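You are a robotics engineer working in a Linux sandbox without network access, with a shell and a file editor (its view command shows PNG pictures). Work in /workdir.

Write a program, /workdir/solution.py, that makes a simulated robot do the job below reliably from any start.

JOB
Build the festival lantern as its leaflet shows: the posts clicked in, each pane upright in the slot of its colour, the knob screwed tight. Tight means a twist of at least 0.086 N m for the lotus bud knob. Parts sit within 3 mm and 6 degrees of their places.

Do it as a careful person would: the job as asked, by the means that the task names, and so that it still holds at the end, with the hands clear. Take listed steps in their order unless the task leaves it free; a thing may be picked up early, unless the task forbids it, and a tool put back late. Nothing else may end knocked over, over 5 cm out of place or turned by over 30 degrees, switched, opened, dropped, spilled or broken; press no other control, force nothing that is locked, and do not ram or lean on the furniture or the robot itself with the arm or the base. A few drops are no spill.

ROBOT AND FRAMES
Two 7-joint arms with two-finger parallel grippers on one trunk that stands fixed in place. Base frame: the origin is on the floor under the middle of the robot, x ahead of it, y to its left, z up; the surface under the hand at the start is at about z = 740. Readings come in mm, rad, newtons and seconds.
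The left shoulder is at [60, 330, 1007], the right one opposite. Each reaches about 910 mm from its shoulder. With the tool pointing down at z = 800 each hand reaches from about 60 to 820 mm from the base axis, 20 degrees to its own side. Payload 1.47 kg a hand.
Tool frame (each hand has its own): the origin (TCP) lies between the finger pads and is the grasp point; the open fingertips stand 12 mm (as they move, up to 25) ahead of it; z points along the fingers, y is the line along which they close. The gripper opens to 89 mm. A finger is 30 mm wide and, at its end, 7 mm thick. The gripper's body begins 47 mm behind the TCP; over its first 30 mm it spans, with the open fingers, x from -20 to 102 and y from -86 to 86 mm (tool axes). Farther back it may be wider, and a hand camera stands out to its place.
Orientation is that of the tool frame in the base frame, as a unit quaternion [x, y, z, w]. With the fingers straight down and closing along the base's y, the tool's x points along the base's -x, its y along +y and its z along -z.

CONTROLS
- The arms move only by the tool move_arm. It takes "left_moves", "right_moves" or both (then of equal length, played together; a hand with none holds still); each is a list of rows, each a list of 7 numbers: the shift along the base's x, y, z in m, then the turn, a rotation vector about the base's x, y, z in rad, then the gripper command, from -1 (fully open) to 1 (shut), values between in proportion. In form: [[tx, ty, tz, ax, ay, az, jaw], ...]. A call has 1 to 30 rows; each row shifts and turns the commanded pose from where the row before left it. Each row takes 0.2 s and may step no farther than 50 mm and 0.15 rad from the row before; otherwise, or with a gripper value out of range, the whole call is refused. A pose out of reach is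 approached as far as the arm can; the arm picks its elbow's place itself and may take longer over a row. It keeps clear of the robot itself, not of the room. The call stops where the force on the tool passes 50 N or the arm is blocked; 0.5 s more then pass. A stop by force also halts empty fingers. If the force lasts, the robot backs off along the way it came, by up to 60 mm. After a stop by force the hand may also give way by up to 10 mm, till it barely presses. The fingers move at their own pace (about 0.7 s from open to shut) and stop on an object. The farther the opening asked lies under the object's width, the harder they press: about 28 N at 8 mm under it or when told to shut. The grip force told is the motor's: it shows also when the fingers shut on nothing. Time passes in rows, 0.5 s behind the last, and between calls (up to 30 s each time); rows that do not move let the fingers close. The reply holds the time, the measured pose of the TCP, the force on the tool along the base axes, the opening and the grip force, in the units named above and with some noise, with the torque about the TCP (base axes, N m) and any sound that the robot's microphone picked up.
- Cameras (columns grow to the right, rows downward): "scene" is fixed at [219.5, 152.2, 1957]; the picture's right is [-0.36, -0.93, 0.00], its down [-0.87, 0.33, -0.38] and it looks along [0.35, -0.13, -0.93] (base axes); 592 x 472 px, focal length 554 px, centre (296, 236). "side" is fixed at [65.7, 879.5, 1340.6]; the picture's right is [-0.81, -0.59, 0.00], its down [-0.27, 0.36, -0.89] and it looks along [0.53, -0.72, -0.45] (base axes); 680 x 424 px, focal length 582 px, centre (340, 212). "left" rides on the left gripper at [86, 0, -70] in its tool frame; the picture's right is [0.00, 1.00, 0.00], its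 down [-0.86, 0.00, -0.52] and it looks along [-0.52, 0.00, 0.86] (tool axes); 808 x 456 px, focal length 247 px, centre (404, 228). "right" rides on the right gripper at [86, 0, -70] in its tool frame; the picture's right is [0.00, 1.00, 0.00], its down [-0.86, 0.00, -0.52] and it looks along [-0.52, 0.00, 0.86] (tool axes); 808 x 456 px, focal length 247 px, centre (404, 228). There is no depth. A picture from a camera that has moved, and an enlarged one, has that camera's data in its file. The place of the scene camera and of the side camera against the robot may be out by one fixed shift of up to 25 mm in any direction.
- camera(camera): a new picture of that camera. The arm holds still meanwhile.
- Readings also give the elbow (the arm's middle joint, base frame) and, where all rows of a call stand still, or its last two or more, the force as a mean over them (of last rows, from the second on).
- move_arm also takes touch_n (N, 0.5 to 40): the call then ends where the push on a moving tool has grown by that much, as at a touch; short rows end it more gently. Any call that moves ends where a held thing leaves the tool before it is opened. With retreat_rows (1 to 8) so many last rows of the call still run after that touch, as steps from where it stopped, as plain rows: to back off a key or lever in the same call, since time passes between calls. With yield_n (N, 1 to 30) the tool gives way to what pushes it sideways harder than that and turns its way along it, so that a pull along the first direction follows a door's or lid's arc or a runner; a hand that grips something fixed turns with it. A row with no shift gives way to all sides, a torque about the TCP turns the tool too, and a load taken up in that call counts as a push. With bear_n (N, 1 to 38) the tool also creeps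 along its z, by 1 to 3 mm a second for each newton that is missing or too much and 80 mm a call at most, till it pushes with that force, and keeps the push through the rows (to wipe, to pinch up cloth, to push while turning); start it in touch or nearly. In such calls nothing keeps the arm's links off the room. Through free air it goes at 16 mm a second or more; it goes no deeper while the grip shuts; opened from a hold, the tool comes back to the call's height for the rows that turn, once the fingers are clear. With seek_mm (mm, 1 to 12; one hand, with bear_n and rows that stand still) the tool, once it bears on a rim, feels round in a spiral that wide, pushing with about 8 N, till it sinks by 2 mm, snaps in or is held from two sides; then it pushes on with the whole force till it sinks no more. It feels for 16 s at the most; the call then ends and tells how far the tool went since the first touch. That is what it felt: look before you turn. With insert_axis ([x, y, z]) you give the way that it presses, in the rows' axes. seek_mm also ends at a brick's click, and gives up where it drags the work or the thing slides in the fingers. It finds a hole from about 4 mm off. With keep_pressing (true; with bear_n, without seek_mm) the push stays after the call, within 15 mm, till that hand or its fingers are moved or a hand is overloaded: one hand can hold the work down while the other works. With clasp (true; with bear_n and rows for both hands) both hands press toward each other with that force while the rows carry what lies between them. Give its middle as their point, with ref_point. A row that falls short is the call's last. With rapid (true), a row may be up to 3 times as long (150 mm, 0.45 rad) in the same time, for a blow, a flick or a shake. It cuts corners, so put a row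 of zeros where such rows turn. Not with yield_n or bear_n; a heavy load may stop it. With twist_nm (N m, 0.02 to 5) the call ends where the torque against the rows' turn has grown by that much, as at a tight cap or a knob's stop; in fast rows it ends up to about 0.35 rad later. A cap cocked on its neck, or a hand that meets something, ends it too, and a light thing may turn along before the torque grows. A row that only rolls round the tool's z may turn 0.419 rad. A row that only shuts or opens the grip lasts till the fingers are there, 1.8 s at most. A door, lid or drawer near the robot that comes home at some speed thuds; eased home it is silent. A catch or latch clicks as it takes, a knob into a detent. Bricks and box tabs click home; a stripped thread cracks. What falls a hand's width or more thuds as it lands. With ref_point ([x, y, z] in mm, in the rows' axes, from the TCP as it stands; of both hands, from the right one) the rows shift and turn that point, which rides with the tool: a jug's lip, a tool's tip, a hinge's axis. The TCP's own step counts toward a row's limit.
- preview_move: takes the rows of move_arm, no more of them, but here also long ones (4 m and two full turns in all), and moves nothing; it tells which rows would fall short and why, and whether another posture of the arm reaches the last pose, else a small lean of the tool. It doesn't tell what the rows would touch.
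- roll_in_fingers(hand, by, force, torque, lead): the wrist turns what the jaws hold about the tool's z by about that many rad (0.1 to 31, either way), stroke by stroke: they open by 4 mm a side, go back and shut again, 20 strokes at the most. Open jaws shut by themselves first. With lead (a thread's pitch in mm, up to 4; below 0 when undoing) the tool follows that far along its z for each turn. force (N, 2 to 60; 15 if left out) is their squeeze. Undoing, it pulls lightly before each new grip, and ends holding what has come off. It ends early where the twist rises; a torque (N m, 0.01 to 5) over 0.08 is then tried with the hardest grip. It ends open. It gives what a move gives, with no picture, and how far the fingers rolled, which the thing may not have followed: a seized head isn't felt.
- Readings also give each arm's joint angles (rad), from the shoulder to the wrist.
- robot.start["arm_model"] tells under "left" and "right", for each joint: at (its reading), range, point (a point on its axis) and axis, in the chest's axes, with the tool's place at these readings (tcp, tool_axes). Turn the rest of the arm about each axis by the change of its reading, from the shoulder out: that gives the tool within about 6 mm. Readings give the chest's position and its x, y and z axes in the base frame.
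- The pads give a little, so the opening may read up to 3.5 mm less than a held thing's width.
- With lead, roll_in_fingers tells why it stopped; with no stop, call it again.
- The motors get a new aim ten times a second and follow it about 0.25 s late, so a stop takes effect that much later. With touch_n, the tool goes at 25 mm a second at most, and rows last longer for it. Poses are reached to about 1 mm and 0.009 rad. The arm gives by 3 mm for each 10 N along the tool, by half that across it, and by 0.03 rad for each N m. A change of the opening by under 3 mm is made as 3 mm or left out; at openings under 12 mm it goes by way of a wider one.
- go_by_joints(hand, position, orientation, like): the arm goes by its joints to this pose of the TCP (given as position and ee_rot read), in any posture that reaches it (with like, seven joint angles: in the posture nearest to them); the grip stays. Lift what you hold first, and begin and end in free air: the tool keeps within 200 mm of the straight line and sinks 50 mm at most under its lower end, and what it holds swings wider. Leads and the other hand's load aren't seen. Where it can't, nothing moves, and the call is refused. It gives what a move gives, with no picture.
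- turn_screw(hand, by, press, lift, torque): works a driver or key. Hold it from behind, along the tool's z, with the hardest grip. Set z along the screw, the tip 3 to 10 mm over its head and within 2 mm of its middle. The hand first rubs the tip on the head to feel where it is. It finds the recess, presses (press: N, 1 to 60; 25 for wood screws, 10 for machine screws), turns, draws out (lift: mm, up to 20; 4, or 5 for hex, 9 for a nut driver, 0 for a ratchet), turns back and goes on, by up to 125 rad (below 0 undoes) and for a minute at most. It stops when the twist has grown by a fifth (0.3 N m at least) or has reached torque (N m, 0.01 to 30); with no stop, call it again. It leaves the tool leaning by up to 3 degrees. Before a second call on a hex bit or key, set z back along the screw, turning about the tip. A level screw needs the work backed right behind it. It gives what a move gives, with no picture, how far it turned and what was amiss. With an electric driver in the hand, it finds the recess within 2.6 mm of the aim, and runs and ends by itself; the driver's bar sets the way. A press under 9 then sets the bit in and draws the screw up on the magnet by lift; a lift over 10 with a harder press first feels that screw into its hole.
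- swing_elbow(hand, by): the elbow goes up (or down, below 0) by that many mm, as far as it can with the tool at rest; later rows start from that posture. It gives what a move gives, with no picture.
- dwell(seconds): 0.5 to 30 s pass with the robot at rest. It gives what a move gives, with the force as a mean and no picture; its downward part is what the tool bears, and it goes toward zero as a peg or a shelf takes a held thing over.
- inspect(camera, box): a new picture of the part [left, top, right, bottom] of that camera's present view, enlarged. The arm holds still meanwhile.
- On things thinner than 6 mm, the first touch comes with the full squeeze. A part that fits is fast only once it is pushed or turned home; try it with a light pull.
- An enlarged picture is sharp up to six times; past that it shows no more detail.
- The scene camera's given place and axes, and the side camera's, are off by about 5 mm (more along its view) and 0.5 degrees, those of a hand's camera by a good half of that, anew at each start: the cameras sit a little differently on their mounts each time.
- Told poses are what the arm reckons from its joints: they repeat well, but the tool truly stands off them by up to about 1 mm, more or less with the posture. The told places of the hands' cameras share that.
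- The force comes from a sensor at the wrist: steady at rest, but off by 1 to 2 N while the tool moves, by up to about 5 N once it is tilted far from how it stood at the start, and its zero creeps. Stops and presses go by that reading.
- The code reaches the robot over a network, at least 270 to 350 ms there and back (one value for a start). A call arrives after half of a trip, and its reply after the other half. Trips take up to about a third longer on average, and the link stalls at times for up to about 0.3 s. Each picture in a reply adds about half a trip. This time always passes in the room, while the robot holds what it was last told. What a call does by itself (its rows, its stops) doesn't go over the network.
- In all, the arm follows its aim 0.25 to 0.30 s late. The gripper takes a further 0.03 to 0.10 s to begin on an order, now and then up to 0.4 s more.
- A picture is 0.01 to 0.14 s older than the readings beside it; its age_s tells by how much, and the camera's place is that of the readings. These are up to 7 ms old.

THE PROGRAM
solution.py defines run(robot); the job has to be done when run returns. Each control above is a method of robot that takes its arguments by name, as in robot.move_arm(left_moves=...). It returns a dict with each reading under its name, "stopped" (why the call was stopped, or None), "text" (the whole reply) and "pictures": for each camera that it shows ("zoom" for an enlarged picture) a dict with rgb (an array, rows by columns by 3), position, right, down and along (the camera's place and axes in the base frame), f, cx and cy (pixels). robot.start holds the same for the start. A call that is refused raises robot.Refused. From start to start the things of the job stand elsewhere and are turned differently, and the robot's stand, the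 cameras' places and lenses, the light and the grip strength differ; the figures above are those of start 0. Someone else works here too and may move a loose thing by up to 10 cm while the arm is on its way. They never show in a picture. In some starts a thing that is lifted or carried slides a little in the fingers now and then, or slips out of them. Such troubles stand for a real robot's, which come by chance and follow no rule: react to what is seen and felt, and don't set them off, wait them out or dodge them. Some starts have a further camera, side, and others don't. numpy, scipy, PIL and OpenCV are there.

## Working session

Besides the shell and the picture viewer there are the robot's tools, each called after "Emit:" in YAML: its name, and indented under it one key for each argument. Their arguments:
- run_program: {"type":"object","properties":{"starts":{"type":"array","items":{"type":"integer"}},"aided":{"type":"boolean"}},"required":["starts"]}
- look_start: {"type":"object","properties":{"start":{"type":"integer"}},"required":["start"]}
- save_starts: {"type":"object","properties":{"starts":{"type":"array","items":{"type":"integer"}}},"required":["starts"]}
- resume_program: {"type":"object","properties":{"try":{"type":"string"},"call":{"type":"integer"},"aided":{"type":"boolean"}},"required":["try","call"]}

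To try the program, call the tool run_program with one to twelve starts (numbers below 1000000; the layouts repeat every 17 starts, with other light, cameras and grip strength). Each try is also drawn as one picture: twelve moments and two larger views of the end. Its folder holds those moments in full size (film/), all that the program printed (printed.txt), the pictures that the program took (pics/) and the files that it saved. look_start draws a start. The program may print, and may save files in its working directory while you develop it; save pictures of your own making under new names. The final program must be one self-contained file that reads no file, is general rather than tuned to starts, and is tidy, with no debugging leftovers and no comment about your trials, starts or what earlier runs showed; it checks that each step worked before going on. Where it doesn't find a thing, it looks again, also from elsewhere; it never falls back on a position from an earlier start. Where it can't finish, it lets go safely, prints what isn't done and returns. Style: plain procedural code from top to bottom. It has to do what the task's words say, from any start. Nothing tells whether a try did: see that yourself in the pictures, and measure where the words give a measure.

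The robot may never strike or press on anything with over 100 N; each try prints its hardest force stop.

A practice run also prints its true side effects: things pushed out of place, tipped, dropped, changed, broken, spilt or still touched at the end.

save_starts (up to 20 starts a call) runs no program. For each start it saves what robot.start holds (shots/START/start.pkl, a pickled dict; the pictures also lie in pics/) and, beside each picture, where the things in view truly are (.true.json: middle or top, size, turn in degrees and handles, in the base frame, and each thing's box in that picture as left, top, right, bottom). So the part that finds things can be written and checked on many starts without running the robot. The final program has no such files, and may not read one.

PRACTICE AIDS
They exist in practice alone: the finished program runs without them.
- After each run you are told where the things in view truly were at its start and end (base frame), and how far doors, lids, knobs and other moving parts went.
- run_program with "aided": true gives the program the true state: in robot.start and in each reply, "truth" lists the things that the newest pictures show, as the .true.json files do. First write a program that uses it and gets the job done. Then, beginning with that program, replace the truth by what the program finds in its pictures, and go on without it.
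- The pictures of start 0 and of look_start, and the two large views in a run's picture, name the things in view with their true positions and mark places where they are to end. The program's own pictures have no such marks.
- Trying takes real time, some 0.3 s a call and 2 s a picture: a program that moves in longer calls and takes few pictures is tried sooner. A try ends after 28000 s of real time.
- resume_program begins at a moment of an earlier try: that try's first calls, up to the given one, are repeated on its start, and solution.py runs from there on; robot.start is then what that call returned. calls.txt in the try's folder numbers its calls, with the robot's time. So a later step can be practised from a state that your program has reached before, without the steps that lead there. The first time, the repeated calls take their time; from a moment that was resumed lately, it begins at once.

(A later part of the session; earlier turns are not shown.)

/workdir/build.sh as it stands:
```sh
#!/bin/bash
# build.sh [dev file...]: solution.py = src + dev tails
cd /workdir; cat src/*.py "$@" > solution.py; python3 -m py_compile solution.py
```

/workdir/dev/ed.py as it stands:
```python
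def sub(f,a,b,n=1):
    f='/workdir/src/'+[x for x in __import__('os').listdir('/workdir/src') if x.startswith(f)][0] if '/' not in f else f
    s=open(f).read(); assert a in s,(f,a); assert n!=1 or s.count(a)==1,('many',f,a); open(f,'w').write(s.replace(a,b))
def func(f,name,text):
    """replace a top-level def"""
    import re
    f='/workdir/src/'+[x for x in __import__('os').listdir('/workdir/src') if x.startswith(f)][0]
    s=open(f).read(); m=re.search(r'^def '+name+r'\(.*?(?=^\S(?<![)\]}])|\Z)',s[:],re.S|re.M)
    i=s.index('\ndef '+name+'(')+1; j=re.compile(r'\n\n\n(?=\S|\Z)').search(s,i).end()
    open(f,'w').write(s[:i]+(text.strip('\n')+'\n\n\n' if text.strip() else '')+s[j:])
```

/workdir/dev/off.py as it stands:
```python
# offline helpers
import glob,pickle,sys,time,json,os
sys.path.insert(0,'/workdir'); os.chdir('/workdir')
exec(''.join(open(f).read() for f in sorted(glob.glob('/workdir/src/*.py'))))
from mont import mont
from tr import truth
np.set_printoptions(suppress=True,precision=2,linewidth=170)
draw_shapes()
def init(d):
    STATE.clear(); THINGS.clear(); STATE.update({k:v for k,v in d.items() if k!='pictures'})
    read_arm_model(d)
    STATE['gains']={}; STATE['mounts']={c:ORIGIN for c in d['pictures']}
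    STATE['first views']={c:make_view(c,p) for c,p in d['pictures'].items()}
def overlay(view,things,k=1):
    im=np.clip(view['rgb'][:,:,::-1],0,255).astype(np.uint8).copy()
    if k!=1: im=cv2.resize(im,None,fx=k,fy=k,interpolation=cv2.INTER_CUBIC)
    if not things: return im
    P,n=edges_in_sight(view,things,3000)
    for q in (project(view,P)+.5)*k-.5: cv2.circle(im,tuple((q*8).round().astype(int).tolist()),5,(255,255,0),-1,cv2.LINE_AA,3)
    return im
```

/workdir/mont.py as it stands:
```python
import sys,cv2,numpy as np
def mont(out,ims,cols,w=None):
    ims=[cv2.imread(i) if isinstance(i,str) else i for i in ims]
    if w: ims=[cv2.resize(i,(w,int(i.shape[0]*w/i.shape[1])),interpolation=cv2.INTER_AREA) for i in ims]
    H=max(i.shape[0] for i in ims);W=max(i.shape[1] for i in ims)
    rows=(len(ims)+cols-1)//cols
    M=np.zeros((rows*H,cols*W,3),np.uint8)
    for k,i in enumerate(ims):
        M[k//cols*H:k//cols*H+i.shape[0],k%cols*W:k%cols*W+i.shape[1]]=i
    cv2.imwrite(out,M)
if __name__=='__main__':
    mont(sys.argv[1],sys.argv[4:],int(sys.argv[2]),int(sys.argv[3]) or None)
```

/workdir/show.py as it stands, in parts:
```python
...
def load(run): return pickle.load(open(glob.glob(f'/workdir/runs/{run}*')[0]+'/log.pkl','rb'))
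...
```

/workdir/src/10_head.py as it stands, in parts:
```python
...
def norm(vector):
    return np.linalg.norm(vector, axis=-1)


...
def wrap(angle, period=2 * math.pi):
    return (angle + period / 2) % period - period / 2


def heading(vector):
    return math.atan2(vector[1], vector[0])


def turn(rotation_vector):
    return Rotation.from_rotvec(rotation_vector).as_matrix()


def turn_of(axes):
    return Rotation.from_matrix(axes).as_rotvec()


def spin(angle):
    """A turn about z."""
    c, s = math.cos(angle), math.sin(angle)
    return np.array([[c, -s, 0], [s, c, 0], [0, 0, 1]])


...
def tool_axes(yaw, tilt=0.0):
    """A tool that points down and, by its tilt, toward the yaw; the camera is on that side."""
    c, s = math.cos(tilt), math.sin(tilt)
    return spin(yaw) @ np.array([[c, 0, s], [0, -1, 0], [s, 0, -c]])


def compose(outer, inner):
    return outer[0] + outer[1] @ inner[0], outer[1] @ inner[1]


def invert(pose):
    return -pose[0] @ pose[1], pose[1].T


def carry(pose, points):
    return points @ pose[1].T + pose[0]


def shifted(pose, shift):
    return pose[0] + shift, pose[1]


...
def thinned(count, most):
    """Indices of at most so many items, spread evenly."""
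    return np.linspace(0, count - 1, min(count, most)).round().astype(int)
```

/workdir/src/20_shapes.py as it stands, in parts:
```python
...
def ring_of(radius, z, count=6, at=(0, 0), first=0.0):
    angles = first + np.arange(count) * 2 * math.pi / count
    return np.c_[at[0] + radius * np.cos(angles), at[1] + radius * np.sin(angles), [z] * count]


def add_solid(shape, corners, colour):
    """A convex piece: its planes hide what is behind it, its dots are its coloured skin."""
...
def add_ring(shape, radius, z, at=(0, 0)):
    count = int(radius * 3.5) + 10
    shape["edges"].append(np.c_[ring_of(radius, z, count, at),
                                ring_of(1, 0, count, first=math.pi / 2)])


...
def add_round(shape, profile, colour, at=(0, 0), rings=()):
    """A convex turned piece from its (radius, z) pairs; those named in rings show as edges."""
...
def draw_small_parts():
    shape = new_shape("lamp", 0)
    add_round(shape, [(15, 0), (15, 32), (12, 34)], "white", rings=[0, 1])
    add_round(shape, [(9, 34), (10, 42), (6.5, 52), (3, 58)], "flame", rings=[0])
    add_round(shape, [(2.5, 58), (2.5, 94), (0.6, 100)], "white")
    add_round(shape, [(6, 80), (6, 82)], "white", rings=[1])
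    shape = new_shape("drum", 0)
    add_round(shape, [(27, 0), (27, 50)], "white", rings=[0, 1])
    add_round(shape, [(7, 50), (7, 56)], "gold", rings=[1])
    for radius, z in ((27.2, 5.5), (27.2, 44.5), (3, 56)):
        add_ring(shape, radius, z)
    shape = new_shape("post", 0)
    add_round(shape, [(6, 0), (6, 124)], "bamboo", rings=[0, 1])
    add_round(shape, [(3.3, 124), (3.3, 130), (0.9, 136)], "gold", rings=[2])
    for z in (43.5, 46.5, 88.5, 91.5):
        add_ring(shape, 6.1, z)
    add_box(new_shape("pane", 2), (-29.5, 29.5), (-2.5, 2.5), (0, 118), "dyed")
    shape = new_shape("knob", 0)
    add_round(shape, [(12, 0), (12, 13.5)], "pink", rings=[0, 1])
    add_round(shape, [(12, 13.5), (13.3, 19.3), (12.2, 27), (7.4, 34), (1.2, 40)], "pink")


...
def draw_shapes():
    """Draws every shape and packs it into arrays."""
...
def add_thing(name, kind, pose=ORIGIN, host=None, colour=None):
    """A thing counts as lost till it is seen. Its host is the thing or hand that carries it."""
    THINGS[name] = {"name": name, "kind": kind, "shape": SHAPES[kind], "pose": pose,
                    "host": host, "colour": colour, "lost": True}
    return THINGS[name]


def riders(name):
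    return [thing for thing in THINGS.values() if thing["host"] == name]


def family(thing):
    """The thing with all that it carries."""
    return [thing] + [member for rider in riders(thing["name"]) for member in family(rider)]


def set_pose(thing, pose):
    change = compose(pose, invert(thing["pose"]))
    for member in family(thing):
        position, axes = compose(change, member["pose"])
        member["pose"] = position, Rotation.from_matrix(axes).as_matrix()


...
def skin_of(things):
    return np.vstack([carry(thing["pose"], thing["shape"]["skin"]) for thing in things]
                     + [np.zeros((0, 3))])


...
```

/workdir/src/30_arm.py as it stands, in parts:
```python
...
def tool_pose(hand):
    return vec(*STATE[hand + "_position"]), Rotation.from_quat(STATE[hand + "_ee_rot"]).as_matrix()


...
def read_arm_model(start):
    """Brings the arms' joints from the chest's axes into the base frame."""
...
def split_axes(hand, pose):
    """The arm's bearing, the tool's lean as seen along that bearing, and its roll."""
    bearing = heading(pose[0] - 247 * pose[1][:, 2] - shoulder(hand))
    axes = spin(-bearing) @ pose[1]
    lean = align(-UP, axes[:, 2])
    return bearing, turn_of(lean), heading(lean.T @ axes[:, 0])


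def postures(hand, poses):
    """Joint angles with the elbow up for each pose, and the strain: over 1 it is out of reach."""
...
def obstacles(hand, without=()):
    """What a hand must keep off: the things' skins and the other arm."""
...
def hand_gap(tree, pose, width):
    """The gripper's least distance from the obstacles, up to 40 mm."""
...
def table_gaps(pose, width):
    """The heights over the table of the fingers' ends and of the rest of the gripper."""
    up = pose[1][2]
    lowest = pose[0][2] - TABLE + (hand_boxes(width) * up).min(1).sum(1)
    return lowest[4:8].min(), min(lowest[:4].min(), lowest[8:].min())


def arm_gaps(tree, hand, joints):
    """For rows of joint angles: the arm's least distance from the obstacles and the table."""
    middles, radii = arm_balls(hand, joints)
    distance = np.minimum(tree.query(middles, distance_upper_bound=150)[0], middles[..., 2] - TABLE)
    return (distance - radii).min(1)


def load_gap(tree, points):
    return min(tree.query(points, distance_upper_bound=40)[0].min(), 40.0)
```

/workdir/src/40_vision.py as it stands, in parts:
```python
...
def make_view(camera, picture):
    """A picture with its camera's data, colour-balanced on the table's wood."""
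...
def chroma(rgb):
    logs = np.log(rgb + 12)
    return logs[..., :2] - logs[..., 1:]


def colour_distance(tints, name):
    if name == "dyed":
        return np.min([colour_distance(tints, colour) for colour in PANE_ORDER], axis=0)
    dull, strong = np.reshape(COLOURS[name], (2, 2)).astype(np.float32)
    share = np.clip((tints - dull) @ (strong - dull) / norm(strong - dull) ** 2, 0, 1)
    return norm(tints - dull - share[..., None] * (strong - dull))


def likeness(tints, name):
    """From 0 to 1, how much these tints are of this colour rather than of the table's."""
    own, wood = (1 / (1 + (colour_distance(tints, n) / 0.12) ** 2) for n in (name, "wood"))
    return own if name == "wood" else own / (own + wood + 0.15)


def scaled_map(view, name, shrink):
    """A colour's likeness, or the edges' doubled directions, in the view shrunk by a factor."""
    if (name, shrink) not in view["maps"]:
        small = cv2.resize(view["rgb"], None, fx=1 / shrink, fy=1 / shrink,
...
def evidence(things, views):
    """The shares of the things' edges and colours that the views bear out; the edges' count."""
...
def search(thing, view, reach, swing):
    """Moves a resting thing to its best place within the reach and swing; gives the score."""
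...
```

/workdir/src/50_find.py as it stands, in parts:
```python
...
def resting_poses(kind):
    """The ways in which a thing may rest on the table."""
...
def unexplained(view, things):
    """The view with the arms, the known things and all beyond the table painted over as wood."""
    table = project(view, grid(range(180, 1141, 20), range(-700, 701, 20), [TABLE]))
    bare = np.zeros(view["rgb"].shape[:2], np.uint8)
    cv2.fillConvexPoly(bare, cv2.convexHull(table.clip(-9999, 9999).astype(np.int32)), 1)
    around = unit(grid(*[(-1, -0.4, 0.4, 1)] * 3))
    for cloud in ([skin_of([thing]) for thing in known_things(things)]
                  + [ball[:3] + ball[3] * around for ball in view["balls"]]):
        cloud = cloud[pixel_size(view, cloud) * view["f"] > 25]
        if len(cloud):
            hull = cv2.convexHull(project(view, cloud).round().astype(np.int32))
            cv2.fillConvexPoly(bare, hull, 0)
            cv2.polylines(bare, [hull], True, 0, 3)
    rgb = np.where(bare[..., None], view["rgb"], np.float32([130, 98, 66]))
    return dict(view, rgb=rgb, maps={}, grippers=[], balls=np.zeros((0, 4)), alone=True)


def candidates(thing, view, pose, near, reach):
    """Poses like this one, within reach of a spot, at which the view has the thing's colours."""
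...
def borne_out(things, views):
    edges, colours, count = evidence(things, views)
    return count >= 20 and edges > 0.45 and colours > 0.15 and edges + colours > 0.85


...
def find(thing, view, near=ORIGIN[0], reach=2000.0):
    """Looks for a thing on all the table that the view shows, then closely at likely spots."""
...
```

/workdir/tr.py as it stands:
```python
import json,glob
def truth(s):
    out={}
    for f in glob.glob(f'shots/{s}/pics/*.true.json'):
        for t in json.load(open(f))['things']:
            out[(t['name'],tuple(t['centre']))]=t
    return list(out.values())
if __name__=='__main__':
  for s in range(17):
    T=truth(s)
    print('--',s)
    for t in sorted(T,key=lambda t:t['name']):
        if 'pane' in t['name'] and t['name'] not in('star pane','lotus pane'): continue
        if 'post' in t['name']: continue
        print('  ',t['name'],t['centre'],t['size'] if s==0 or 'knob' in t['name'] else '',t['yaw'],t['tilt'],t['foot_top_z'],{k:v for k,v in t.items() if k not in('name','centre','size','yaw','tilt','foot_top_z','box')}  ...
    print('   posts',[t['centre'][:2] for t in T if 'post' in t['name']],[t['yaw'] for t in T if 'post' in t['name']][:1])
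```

```bash
cd /workdir
python3 - <<'E'
exec(open('/workdir/dev/ed.py').read())
sub('20','''    add_round(shape, [(27, 0), (27, 50)], "white", rings=[0, 1])
    add_round(shape, [(7, 50), (7, 56)], "gold", rings=[1])
    for radius, z in ((27.2, 5.5), (27.2, 44.5), (3, 56)):
        add_ring(shape, radius, z)
''','''    add_round(shape, [(27, 0), (27, 5.5)], "red", rings=[0, 1])
    add_round(shape, [(27, 5.5), (27, 44.5)], "white")
    add_round(shape, [(27, 44.5), (27, 49.8)], "red", rings=[0, 1])
    add_solid(shape, np.r_[ring_of(26, 49, 10), ring_of(26, 50, 10)], "gold")
    add_round(shape, [(7, 50), (7, 56)], "gold", rings=[1])
    add_ring(shape, 3, 56)
''')
E
cat > dev/t2.py <<'E'
exec(open('/workdir/dev/off.py').read())
def photo(c,pts=None): return STATE['first views'][c]
init(pickle.load(open(f'shots/12/start.pkl','rb'))); v=STATE['first views']['scene']
for k in ('leaflet','base','roof','frame'): find(add_thing(k,k),v)
t=add_thing('rack','rack')
for i in range(6): add_thing(f'pane {i}','pane',(vec(0,35*i-87.5,6),np.eye(3)),'rack')
b=unexplained(v,family(t))
for p in candidates(t,b,resting_poses('rack')[0],ORIGIN[0],2000):
    set_pose(t,p); print(p[0],heading(p[1][:,0])/DEG,search(t,v,20,.25),t['pose'][0],evidence(family(t),[v]))
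mont('v/a.png',[overlay(b,[])]+[cv2.cvtColor((scaled_map(b,c,1)*255).astype(np.uint8),cv2.COLOR_GRAY2BGR) for c in ('dyed','bamboo','gold','white','red')],3)
E
python3 dev/t2.py
```

```text
[ 783.74 -294.17  740.  ] -11.25 0.09060816696716381 [ 764.7  -281.79  740.  ] (np.float64(0.3525), np.float64(0.26515553005134), 400)
[ 821.33 -206.48  740.  ] -56.25 0.3611598167538851 [ 818.47 -190.29  740.  ] (np.float64(0.4315245478036176), np.float64(0.22723936955468643), 387)
[721.1  194.41 740.  ] 90.0 0.4988775017950385 [720.15 191.55 740.  ] (np.float64(0.4875), np.float64(0.32015352696180344), 400)
```

View /workdir/v/a.png

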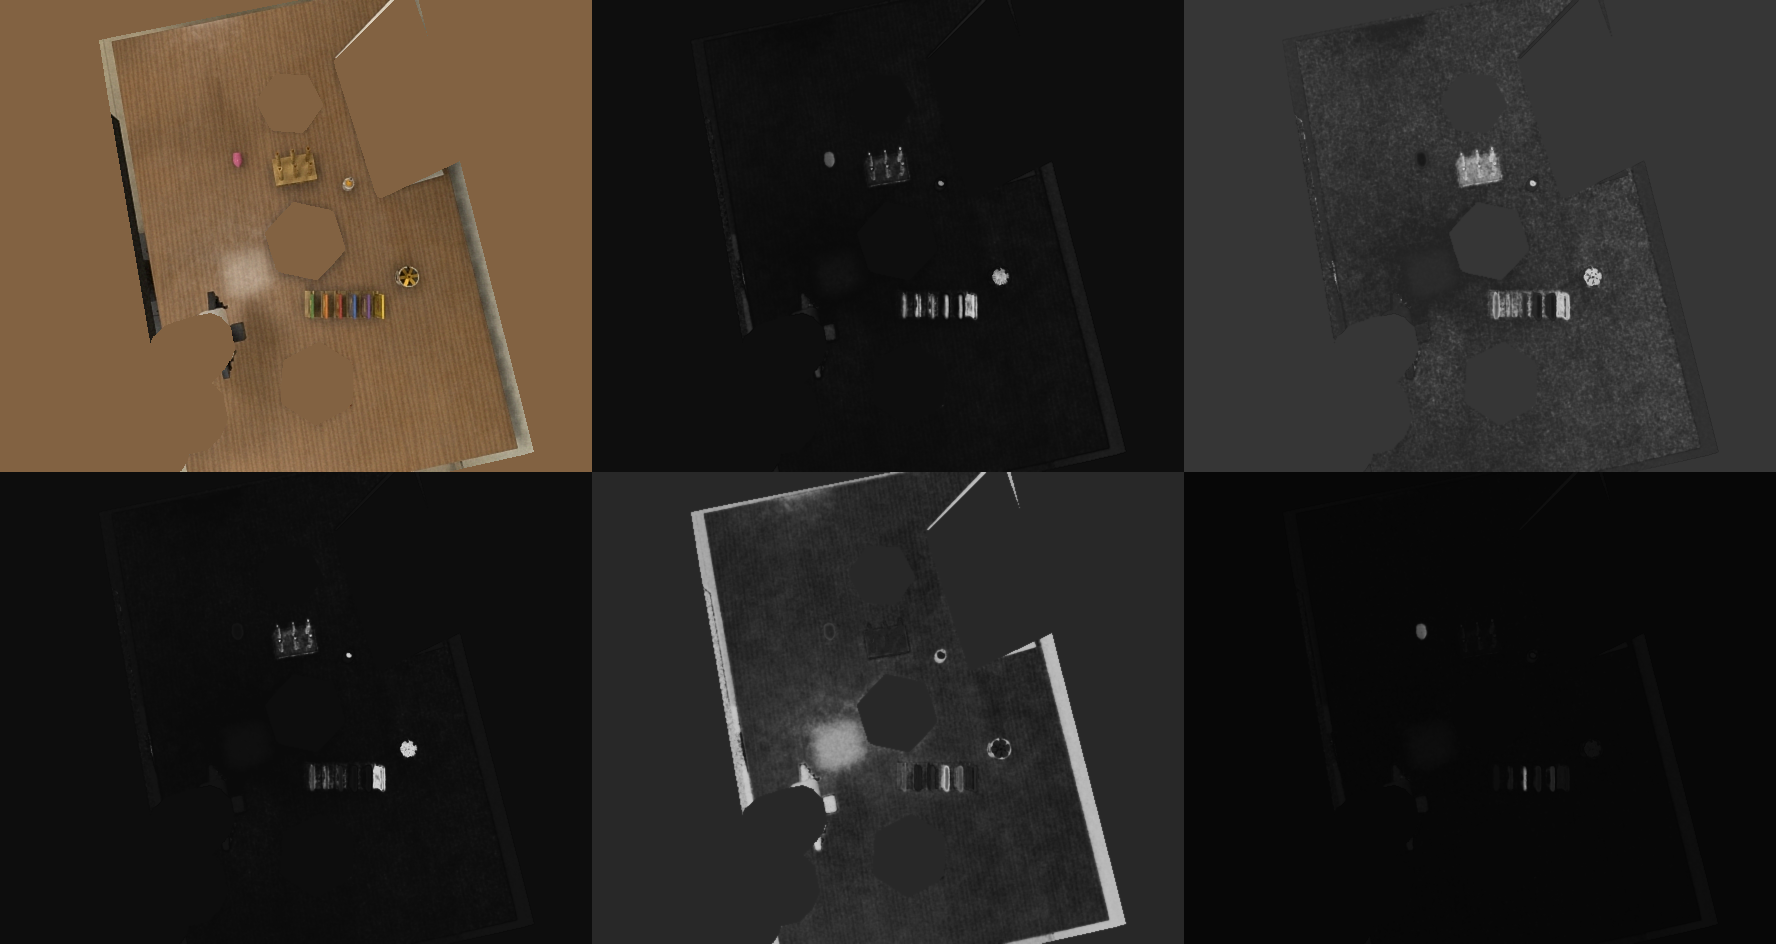

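```bash
cd /workdir
python3 - <<'E'
exec(open('/workdir/dev/ed.py').read())
func('40','likeness','''
def likeness(tints, name):
    """From 0 to 1, how much these tints are of this colour rather than of the table's."""
    own, wood = (1 / (1 + (colour_distance(tints, n) / 0.12) ** 2) for n in (name, "wood"))
    if name == "wood":
        return own
    foreign = np.clip(1 - 2.5 * wood, 0, 1)
    return 0.8 * own ** 2 / (own ** 2 + wood ** 2 + 0.05) + 0.2 * foreign
''')
func('40','scaled_map','''
def shrunk(image, factor):
    small = cv2.resize(image, None, fx=1 / factor, fy=1 / factor, interpolation=cv2.INTER_AREA)
    return cv2.GaussianBlur(small, (0, 0), 0.6)


def scaled_map(view, name, shrink):
    """A colour's likeness, or the edges' doubled directions, in the view shrunk by a factor."""
    maps = view["maps"]
    if (name, shrink) not in maps and name == "edges":
        logs = np.log(shrunk(view["rgb"], shrink) + 25)
        across, down = cv2.Sobel(logs, -1, 1, 0) / 8, cv2.Sobel(logs, -1, 0, 1) / 8
        field = np.dstack([(across ** 2 - down ** 2).sum(2), (2 * across * down).sum(2)])
        maps[name, shrink] = cv2.GaussianBlur(field / (norm(field)[..., None] + 0.004), (0, 0), 0.5)
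    elif (name, shrink) not in maps:
        first = 2 if shrink > 3 else 1
        if (name, -first) not in maps:
            maps[name, -first] = likeness(chroma(shrunk(view["rgb"], first)), name)
        maps[name, shrink] = shrunk(maps[name, -first].astype(np.float32), shrink / first)
    return maps[name, shrink]
''')
sub('50','range(180, 1141, 20), range(-700, 701, 20)','range(210, 1091, 20), range(-670, 671, 20)')
sub('40','colours > 0.15 and edges + colours > 0.85','colours > 0.25 and edges + colours > 0.95')
E
python3 dev/t1.py "range(0,17,2)" | cut -c1-260 > /tmp/a & python3 dev/t1.py "range(1,17,2)" | cut -c1-260 >/tmp/b; wait; sort -n /tmp/a /tmp/b | sed 's/ | /|/g;s/, /,/g;s/ 0\./ ./g'
```

```text
0 7 leaflet [807,307] .92 .69|base [0,0] .57 .59|roof [1,-2] .97 .83|frame [-2,5] .82 .64|rack [714,-241] .75 .57|block [641,161] .83 .61|drum!! [-849,19] .00 .00|lamp [0,0] .95 .58|knob [402,44] .79 .77
1 6 leaflet [905,192] .73 .66|base [0,0] .60 .68|roof [1,-6] .71 .88|frame [0,6] .72 .66|rack [684,-292] .73 .63|block [632,92] .68 .58|drum [-440,-69] .53 .44|lamp [-302,-265] .88 .82|knob [768,77] .48 .74
2 7 leaflet [835,287] .92 .73|base [0,0] .80 .59|roof [0,-3] .98 .84|frame [1,3] .72 .57|rack [665,-166] .82 .59|block [654,184] .76 .59|drum [5,-1] .67 .28|lamp [3,1] .92 .54|knob [497,151] .57 .73
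3 7 leaflet [923,257] .72 .66|base [0,0] .60 .67|roof [-1,-7] .71 .87|frame [4,12] .66 .68|rack [640,-234] .57 .48|block [603,146] .51 .56|drum!! [-872,325] .00 .00|lamp!! [-851,229] .00 .00|knob [781,79] .70 .83
4 7 leaflet [922,299] .57 .63|base [0,0] .82 .62|roof [-2,-2] .96 .82|frame [1,2] .81 .67|rack [749,-214] .75 .47|block [625,195] .65 .56|drum [-60,434] .70 .42|lamp [-2,1] .83 .46|knob [506,35] .83 .81
5 7 leaflet [937,236] .64 .64|base [0,0] .52 .57|roof [-4,-9] .94 .81|frame [-3,-1] .83 .64|rack [700,-239] .77 .50|block [664,115] .62 .57|drum!! [-448,1] .00 .00|lamp [-4,-3] .82 .54|knob [749,250] .84 .74
6 6 leaflet [931,311] .57 .64|base [0,0] .75 .67|roof [1,-2] .93 .88|frame [-1,4] .80 .65|rack [629,-149] .75 .40|block [692,278] .66 .62|drum [-272,430] .89 .24|lamp [0,3] .86 .57|knob [767,72] .71 .80
7 7 leaflet [930,258] .77 .72|base [0,0] .67 .70|roof [5,-4] .81 .85|frame [-2,6] .73 .64|rack [654,-179] .69 .47|block [707,233] .73 .57|drum [8,-1] .63 .28|lamp [6,1] .91 .52|knob [484,304] .81 .82
8 7 leaflet [914,358] .93 .70|base [0,0] .59 .61|roof [5,-3] .86 .89|frame [2,4] .83 .63|rack [655,-190] .70 .48|block [735,155] .74 .55|drum!! [-835,53] .00 .00|lamp!! [-563,-179] .00 .00|knob [514,358] .72 .82
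9 7 leaflet [890,289] .82 .73|base [0,0] .68 .67|roof [0,-6] .75 .88|frame [2,3] .68 .58|rack [685,-269] .58 .43|block [633,132] .69 .59|drum [-71,126] .68 .67|lamp [-495,-357] 1.00 .78|knob [503,179] .88 .84
10 6 leaflet [935,335] .74 .71|base [0,0] .64 .29|roof [1,-4] .64 .85|frame [-1,5] .74 .57|rack [658,-172] .48 .42|block [594,181] .59 .55|drum [175,86] .48 .63|lamp [-595,370] 1.00 .84|knob [731,213] .75 .76
11 6 leaflet [928,360] .69 .71|base [0,0] .54 .63|roof [-1,-10] .56 .89|frame [-2,11] .68 .63|rack [686,-238] .65 .38|block [694,218] .65 .58|drum!! [-859,-15] .00 .00|lamp [4,-5] .82 .52|knob [435,167] .62 .76
12 6 leaflet [951,296] .84 .72|base [0,0] .68 .48|roof [-2,-2] .88 .87|frame [0,4] .75 .56|rack [721,-206] .69 .42|block [668,190] .62 .55|drum [6,-6] .62 .27|lamp [2,3] .76 .52|knob [513,253] .62 .78
13 8 leaflet [944,306] .83 .75|base!! [0,0] .00 .00|roof [618,18] .64 .88|frame [608,33] .76 .65|rack [649,-203] .58 .55|block [583,192] .71 .60|drum [293,-205] .53 .45|lamp [617,27] .83 .53|knob [493,366] .59 .84
14 6 leaflet [919,258] .77 .72|base [0,0] .55 .68|roof [-3,-9] .74 .89|frame [0,6] .76 .68|rack [725,-156] .73 .57|block [605,240] .54 .57|drum [-11,-275] .51 .72|lamp [-148,-487] .56 .71|knob!! [0,0] .00 .00
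15 6 leaflet [838,362] .94 .70|base [0,0] .76 .64|roof [5,-5] .89 .93|frame [-4,3] .84 .66|rack [651,-222] .65 .53|block [638,195] .76 .53|drum [22,-295] .56 .50|lamp [3,2] .84 .53|knob [398,99] .78 .86
16 7 leaflet [936,328] .90 .72|base [0,0] .53 .63|roof [3,-1] .98 .85|frame [0,7] .75 .64|rack [698,-127] .75 .53|block [670,273] .72 .59|drum!! [-851,-48] .00 .00|lamp [1,0] .91 .40|knob [432,358] .91 .87Traceback (most recent call last):
  File "<stdin>", line 33, in <module>
  File "<string>", line 3, in sub
AssertionError: ('/workdir/src/40_vision.py', 'colours > 0.15 and edges + colours > 0.85')
```

```bash
cd /workdir
cat > src/60_move.py <<'E'
# ---------------------------------------------------------------- moving

def note(reply):
    """Takes in a reply's readings; what a hand holds goes along with it."""
    STATE.update({key: value for key, value in reply.items() if key != "pictures"})
    for hand in HANDS:
        for thing in riders(hand):
            set_pose(thing, compose(tool_pose(hand), thing["in hand"]))


def force_on(hand):
    return vec(*STATE[hand + "_contact_force"])


def play(hand, poses, **options):
    """Leads the hand's aim through the poses, a row for each. False if it was stopped."""
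    jaw = float(np.clip(1 - 2 * STATE["opening"][hand] / OPEN, -1, 1))
    for first in range(0, len(poses), 30):
        rows = []
        for position, axes in poses[first:first + 30]:
            aim = STATE["aim"][hand]
            rows.append([*((position - aim[0]) / 1000).tolist(),
                         *turn_of(axes @ aim[1].T).round(6).tolist(), jaw])
            STATE["aim"][hand] = position, axes
        note(STATE["robot"].move_arm(**{hand + "_moves": rows}, **options))
        if STATE["stopped"]:
            STATE["aim"][hand] = tool_pose(hand)
            return False
    return True


def stand_still(hand, rows=1, **options):
    return play(hand, [STATE["aim"][hand]] * rows, **options)


def set_opening(hand, width):
    STATE["opening"][hand] = width
    stand_still(hand)


def straight(start, end, step=40.0):
    """Poses along the straight way between two poses that are turned much alike."""
    rotation = turn_of(end[1] @ start[1].T)
    count = int(max(norm(end[0] - start[0]) / step, norm(rotation) / 0.12)) + 1
    return [(start[0] + t * (end[0] - start[0]), turn(t * rotation) @ start[1])
            for t in np.arange(1, count + 1) / count]


def swept(hand, start, end, step, roll_now=None):
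    """Poses between any two; the tool's lean and roll change apart, so the wrist never flips."""
    before, after = (np.hstack([pose[0], *split_axes(hand, pose)]) for pose in (start, end))
    if roll_now is not None:
        before[7] = roll_now + wrap(before[7] - roll_now)
    change = after - before
    angle = abs(change[3] + change[7]) + norm(change[4:7]) * (1 + 0.5 * abs(change[3]))
    count = int(max(norm(change[:3]), 330 * angle, 165 * abs(change[7])) / step) + 1
    return [(p[:3], spin(p[3]) @ turn(p[4:7]) @ tool_axes(p[7]))
            for p in before + np.outer(np.arange(1, count + 1) / count, change)]


def go(hand, goal, **options):
    """A short straight move, steered by where the hand really is."""
    now, aim = tool_pose(hand), STATE["aim"][hand]
    end = aim[0] + goal[0] - now[0], goal[1] @ now[1].T @ aim[1]
    return play(hand, straight(aim, end), **options)


def off_goal(hand, goal):
    """How far the hand is from a pose, with its turn taken at an arm of 100 mm."""
    now = tool_pose(hand)
    return max(norm(now[0] - goal[0]), 100 * norm(turn_of(now[1] @ goal[1].T)))


def go_exactly(hand, goal, within=0.6, **options):
    for _ in range(3):
        if off_goal(hand, goal) > within and not go(hand, goal, **options):
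            return False
    return off_goal(hand, goal) < 3


def clearances(hand, tree, poses, width, load):
    """The room round hand, arm and load at each pose; far below zero where it is out of reach."""
    joints, strain = postures(hand, poses)
    if strain.max() > 1.03:
        return np.full(len(poses), -99.0)
    gaps = arm_gaps(tree, hand, joints)
    for k, pose in enumerate(poses):
        gaps[k] = min(gaps[k], hand_gap(tree, pose, width), *table_gaps(pose, width))
        if len(load):
            points = carry(pose, load)
            gaps[k] = min(gaps[k], load_gap(tree, points), points[:, 2].min() - TABLE)
    return gaps


def raised(hand, pose, height, by_leaning):
    """The pose lifted to a height and, to stay in reach there, drawn in or leant outward."""
    pose = shifted(pose, max(height - pose[0][2], 0) * UP)
    outward = spin(split_axes(hand, pose)[0]) @ vec(1, 0, 0)
    options = [(pose[0], turn(0.08 * k * np.cross(outward, UP)) @ pose[1]) if by_leaning
               else shifted(pose, -15 * k * outward) for k in range(12)]
    return options[np.argmin(np.maximum(postures(hand, options)[1], 0.85))]


def plan_route(hand, goal):
    """The poses to pass on a clear way to the goal, the lowest such way; None without one."""
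    start, roll = tool_pose(hand), SIDE[hand] * STATE[hand + "_joint angles"][6]
    held = [member for thing in riders(hand) for member in family(thing)]
    load = carry(invert(start), skin_of(held))
    load, tree = load[thinned(len(load), 500)], obstacles(hand, held)
    width = STATE[hand + "_width"] if held else STATE["opening"][hand]
    at_ends = [max(clearances(hand, tree, [pose], width, load)[0], 1) for pose in (start, goal)]
    lowest, best = min(start[0][2], goal[0][2]), (0.0, None)
    for height, by_leaning in [(0, False), *itertools.product(range(860, 1200, 45), (False, True))]:
        if 0 < height < lowest + 15:
            continue
        stops = [raised(hand, pose, height, by_leaning) for pose in (start, goal) if height]
        stops = [start, *stops, goal]
        poses = [pose for a, b in zip(stops, stops[1:]) for pose in swept(hand, a, b, 14, roll)
                 ] if abs(roll) > 2 and not height else \
            [pose for a, b in zip(stops, stops[1:]) for pose in swept(hand, a, b, 14)]
        positions = np.array([pose[0] for pose in poses])
        wanted = np.min([0.75 * gap + 0.12 * norm(positions - end[0])
                         for gap, end in zip(at_ends, (start, goal))], axis=0).clip(max=22)
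        share = (clearances(hand, tree, poses, width, load) / wanted).min()
        if share >= 1:
            return stops[1:]
        best = max(best, (share, stops[1:]), key=lambda pair: pair[0])
    return best[1] if best[0] > 0.4 else None


def travel(hand, goal):
    """Takes the hand to a pose by a clear way. False if it did not get there."""
    stops = plan_route(hand, goal)
    if stops is None:
        return False
    poses = []
    for start, end in zip([STATE["aim"][hand]] + stops, stops):
        poses += swept(hand, start, end, 40) + [end]
    if not play(hand, poses):
        return False
    if off_goal(hand, goal) > 4:
        STATE["aim"][hand] = tool_pose(hand)
    return go_exactly(hand, goal, 1.5)


def parking_pose(hand):
    return vec(330, SIDE[hand] * 570, 1070), tool_axes(SIDE[hand] * 0.7)


def park(hand):
    """Takes the hand out of the way of the other and of the cameras."""
    return off_goal(hand, parking_pose(hand)) < 10 or travel(hand, parking_pose(hand))


E
python3 - <<'E'
exec(open('/workdir/dev/ed.py').read())
sub('60','''        poses = [pose for a, b in zip(stops, stops[1:]) for pose in swept(hand, a, b, 14, roll)
                 ] if abs(roll) > 2 and not height else \\
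            [pose for a, b in zip(stops, stops[1:]) for pose in swept(hand, a, b, 14)]
''','''        poses = [pose for a, b in zip(stops, stops[1:]) for pose in swept(hand, a, b, 14)]
''')
sub('60','''    start, roll = tool_pose(hand), SIDE[hand] * STATE[hand + "_joint angles"][6]
''','''    start = tool_pose(hand)
''')
sub('60','def swept(hand, start, end, step, roll_now=None):','def swept(hand, start, end, step):')
sub('60','''    if roll_now is not None:
        before[7] = roll_now + wrap(before[7] - roll_now)
''','')
s=open('/workdir/src/60_move.py').read()
s+='''def go_by_joints(hand, goal):
    """Brings the arm to a pose in free air in the elbow-up posture that the plans count on."""
    like = postures(hand, [goal])[0][0]
    try:
        note(STATE["robot"].go_by_joints(
            hand=hand, position=goal[0].tolist(), like=like.tolist(),
            orientation=Rotation.from_matrix(goal[1]).as_quat().tolist()))
    except STATE["robot"].Refused:
        return False
    STATE["aim"][hand] = tool_pose(hand)
    return off_goal(hand, goal) < 10


def take_stock(robot):
    """Sets up the state from the robot's start."""
    STATE.clear()
    THINGS.clear()
    draw_shapes()
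    note(robot.start)
    read_arm_model(robot.start)
    STATE.update({"robot": robot, "gains": {}, "opening": dict.fromkeys(HANDS, OPEN),
                  "aim": {hand: tool_pose(hand) for hand in HANDS},
                  "mounts": dict.fromkeys(robot.start["pictures"], ORIGIN)})
    STATE["first views"] = {camera: make_view(camera, picture)
                            for camera, picture in robot.start["pictures"].items()}


'''
open('/workdir/src/60_move.py','w').write(s)
sub('50','colours > 0.15 and edges + colours > 0.85','colours > 0.25 and edges + colours > 0.95')
E
cat > dev/collect.py <<'E'
def run(robot):
    import pickle
    take_stock(robot)
    for h in HANDS:
        ok=go_by_joints(h,parking_pose(h)); print(h,ok,STATE[h+'_joint angles'],postures(h,[parking_pose(h)])[0].round(2),STATE['time'])
    out={k:v for k,v in STATE.items() if isinstance(v,(list,float,int,str))}; out['arm_model']=robot.start['arm_model']
    pics={}
    for c in STATE['first views']: pics[c]=robot.camera(camera=c)['pictures'][c]
    out['pictures']=pics
    H,W=pics['scene']['rgb'].shape[:2]; tiles=[]
    for i in range(3):
        for j in range(3):
            z=robot.inspect(camera='scene',box=[W*i//3,H*j//3,W*(i+1)//3,H*(j+1)//3])['pictures']['zoom']; z=dict(z); z['rgb']=cv2.imencode('.jpg',z['rgb'],[1,95])[1]; tiles.append(z)
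    out['tiles']=tiles
    pickle.dump(out,open('parked.pkl','wb'))
E
./build.sh dev/collect.py
```

```text
(no output)
```

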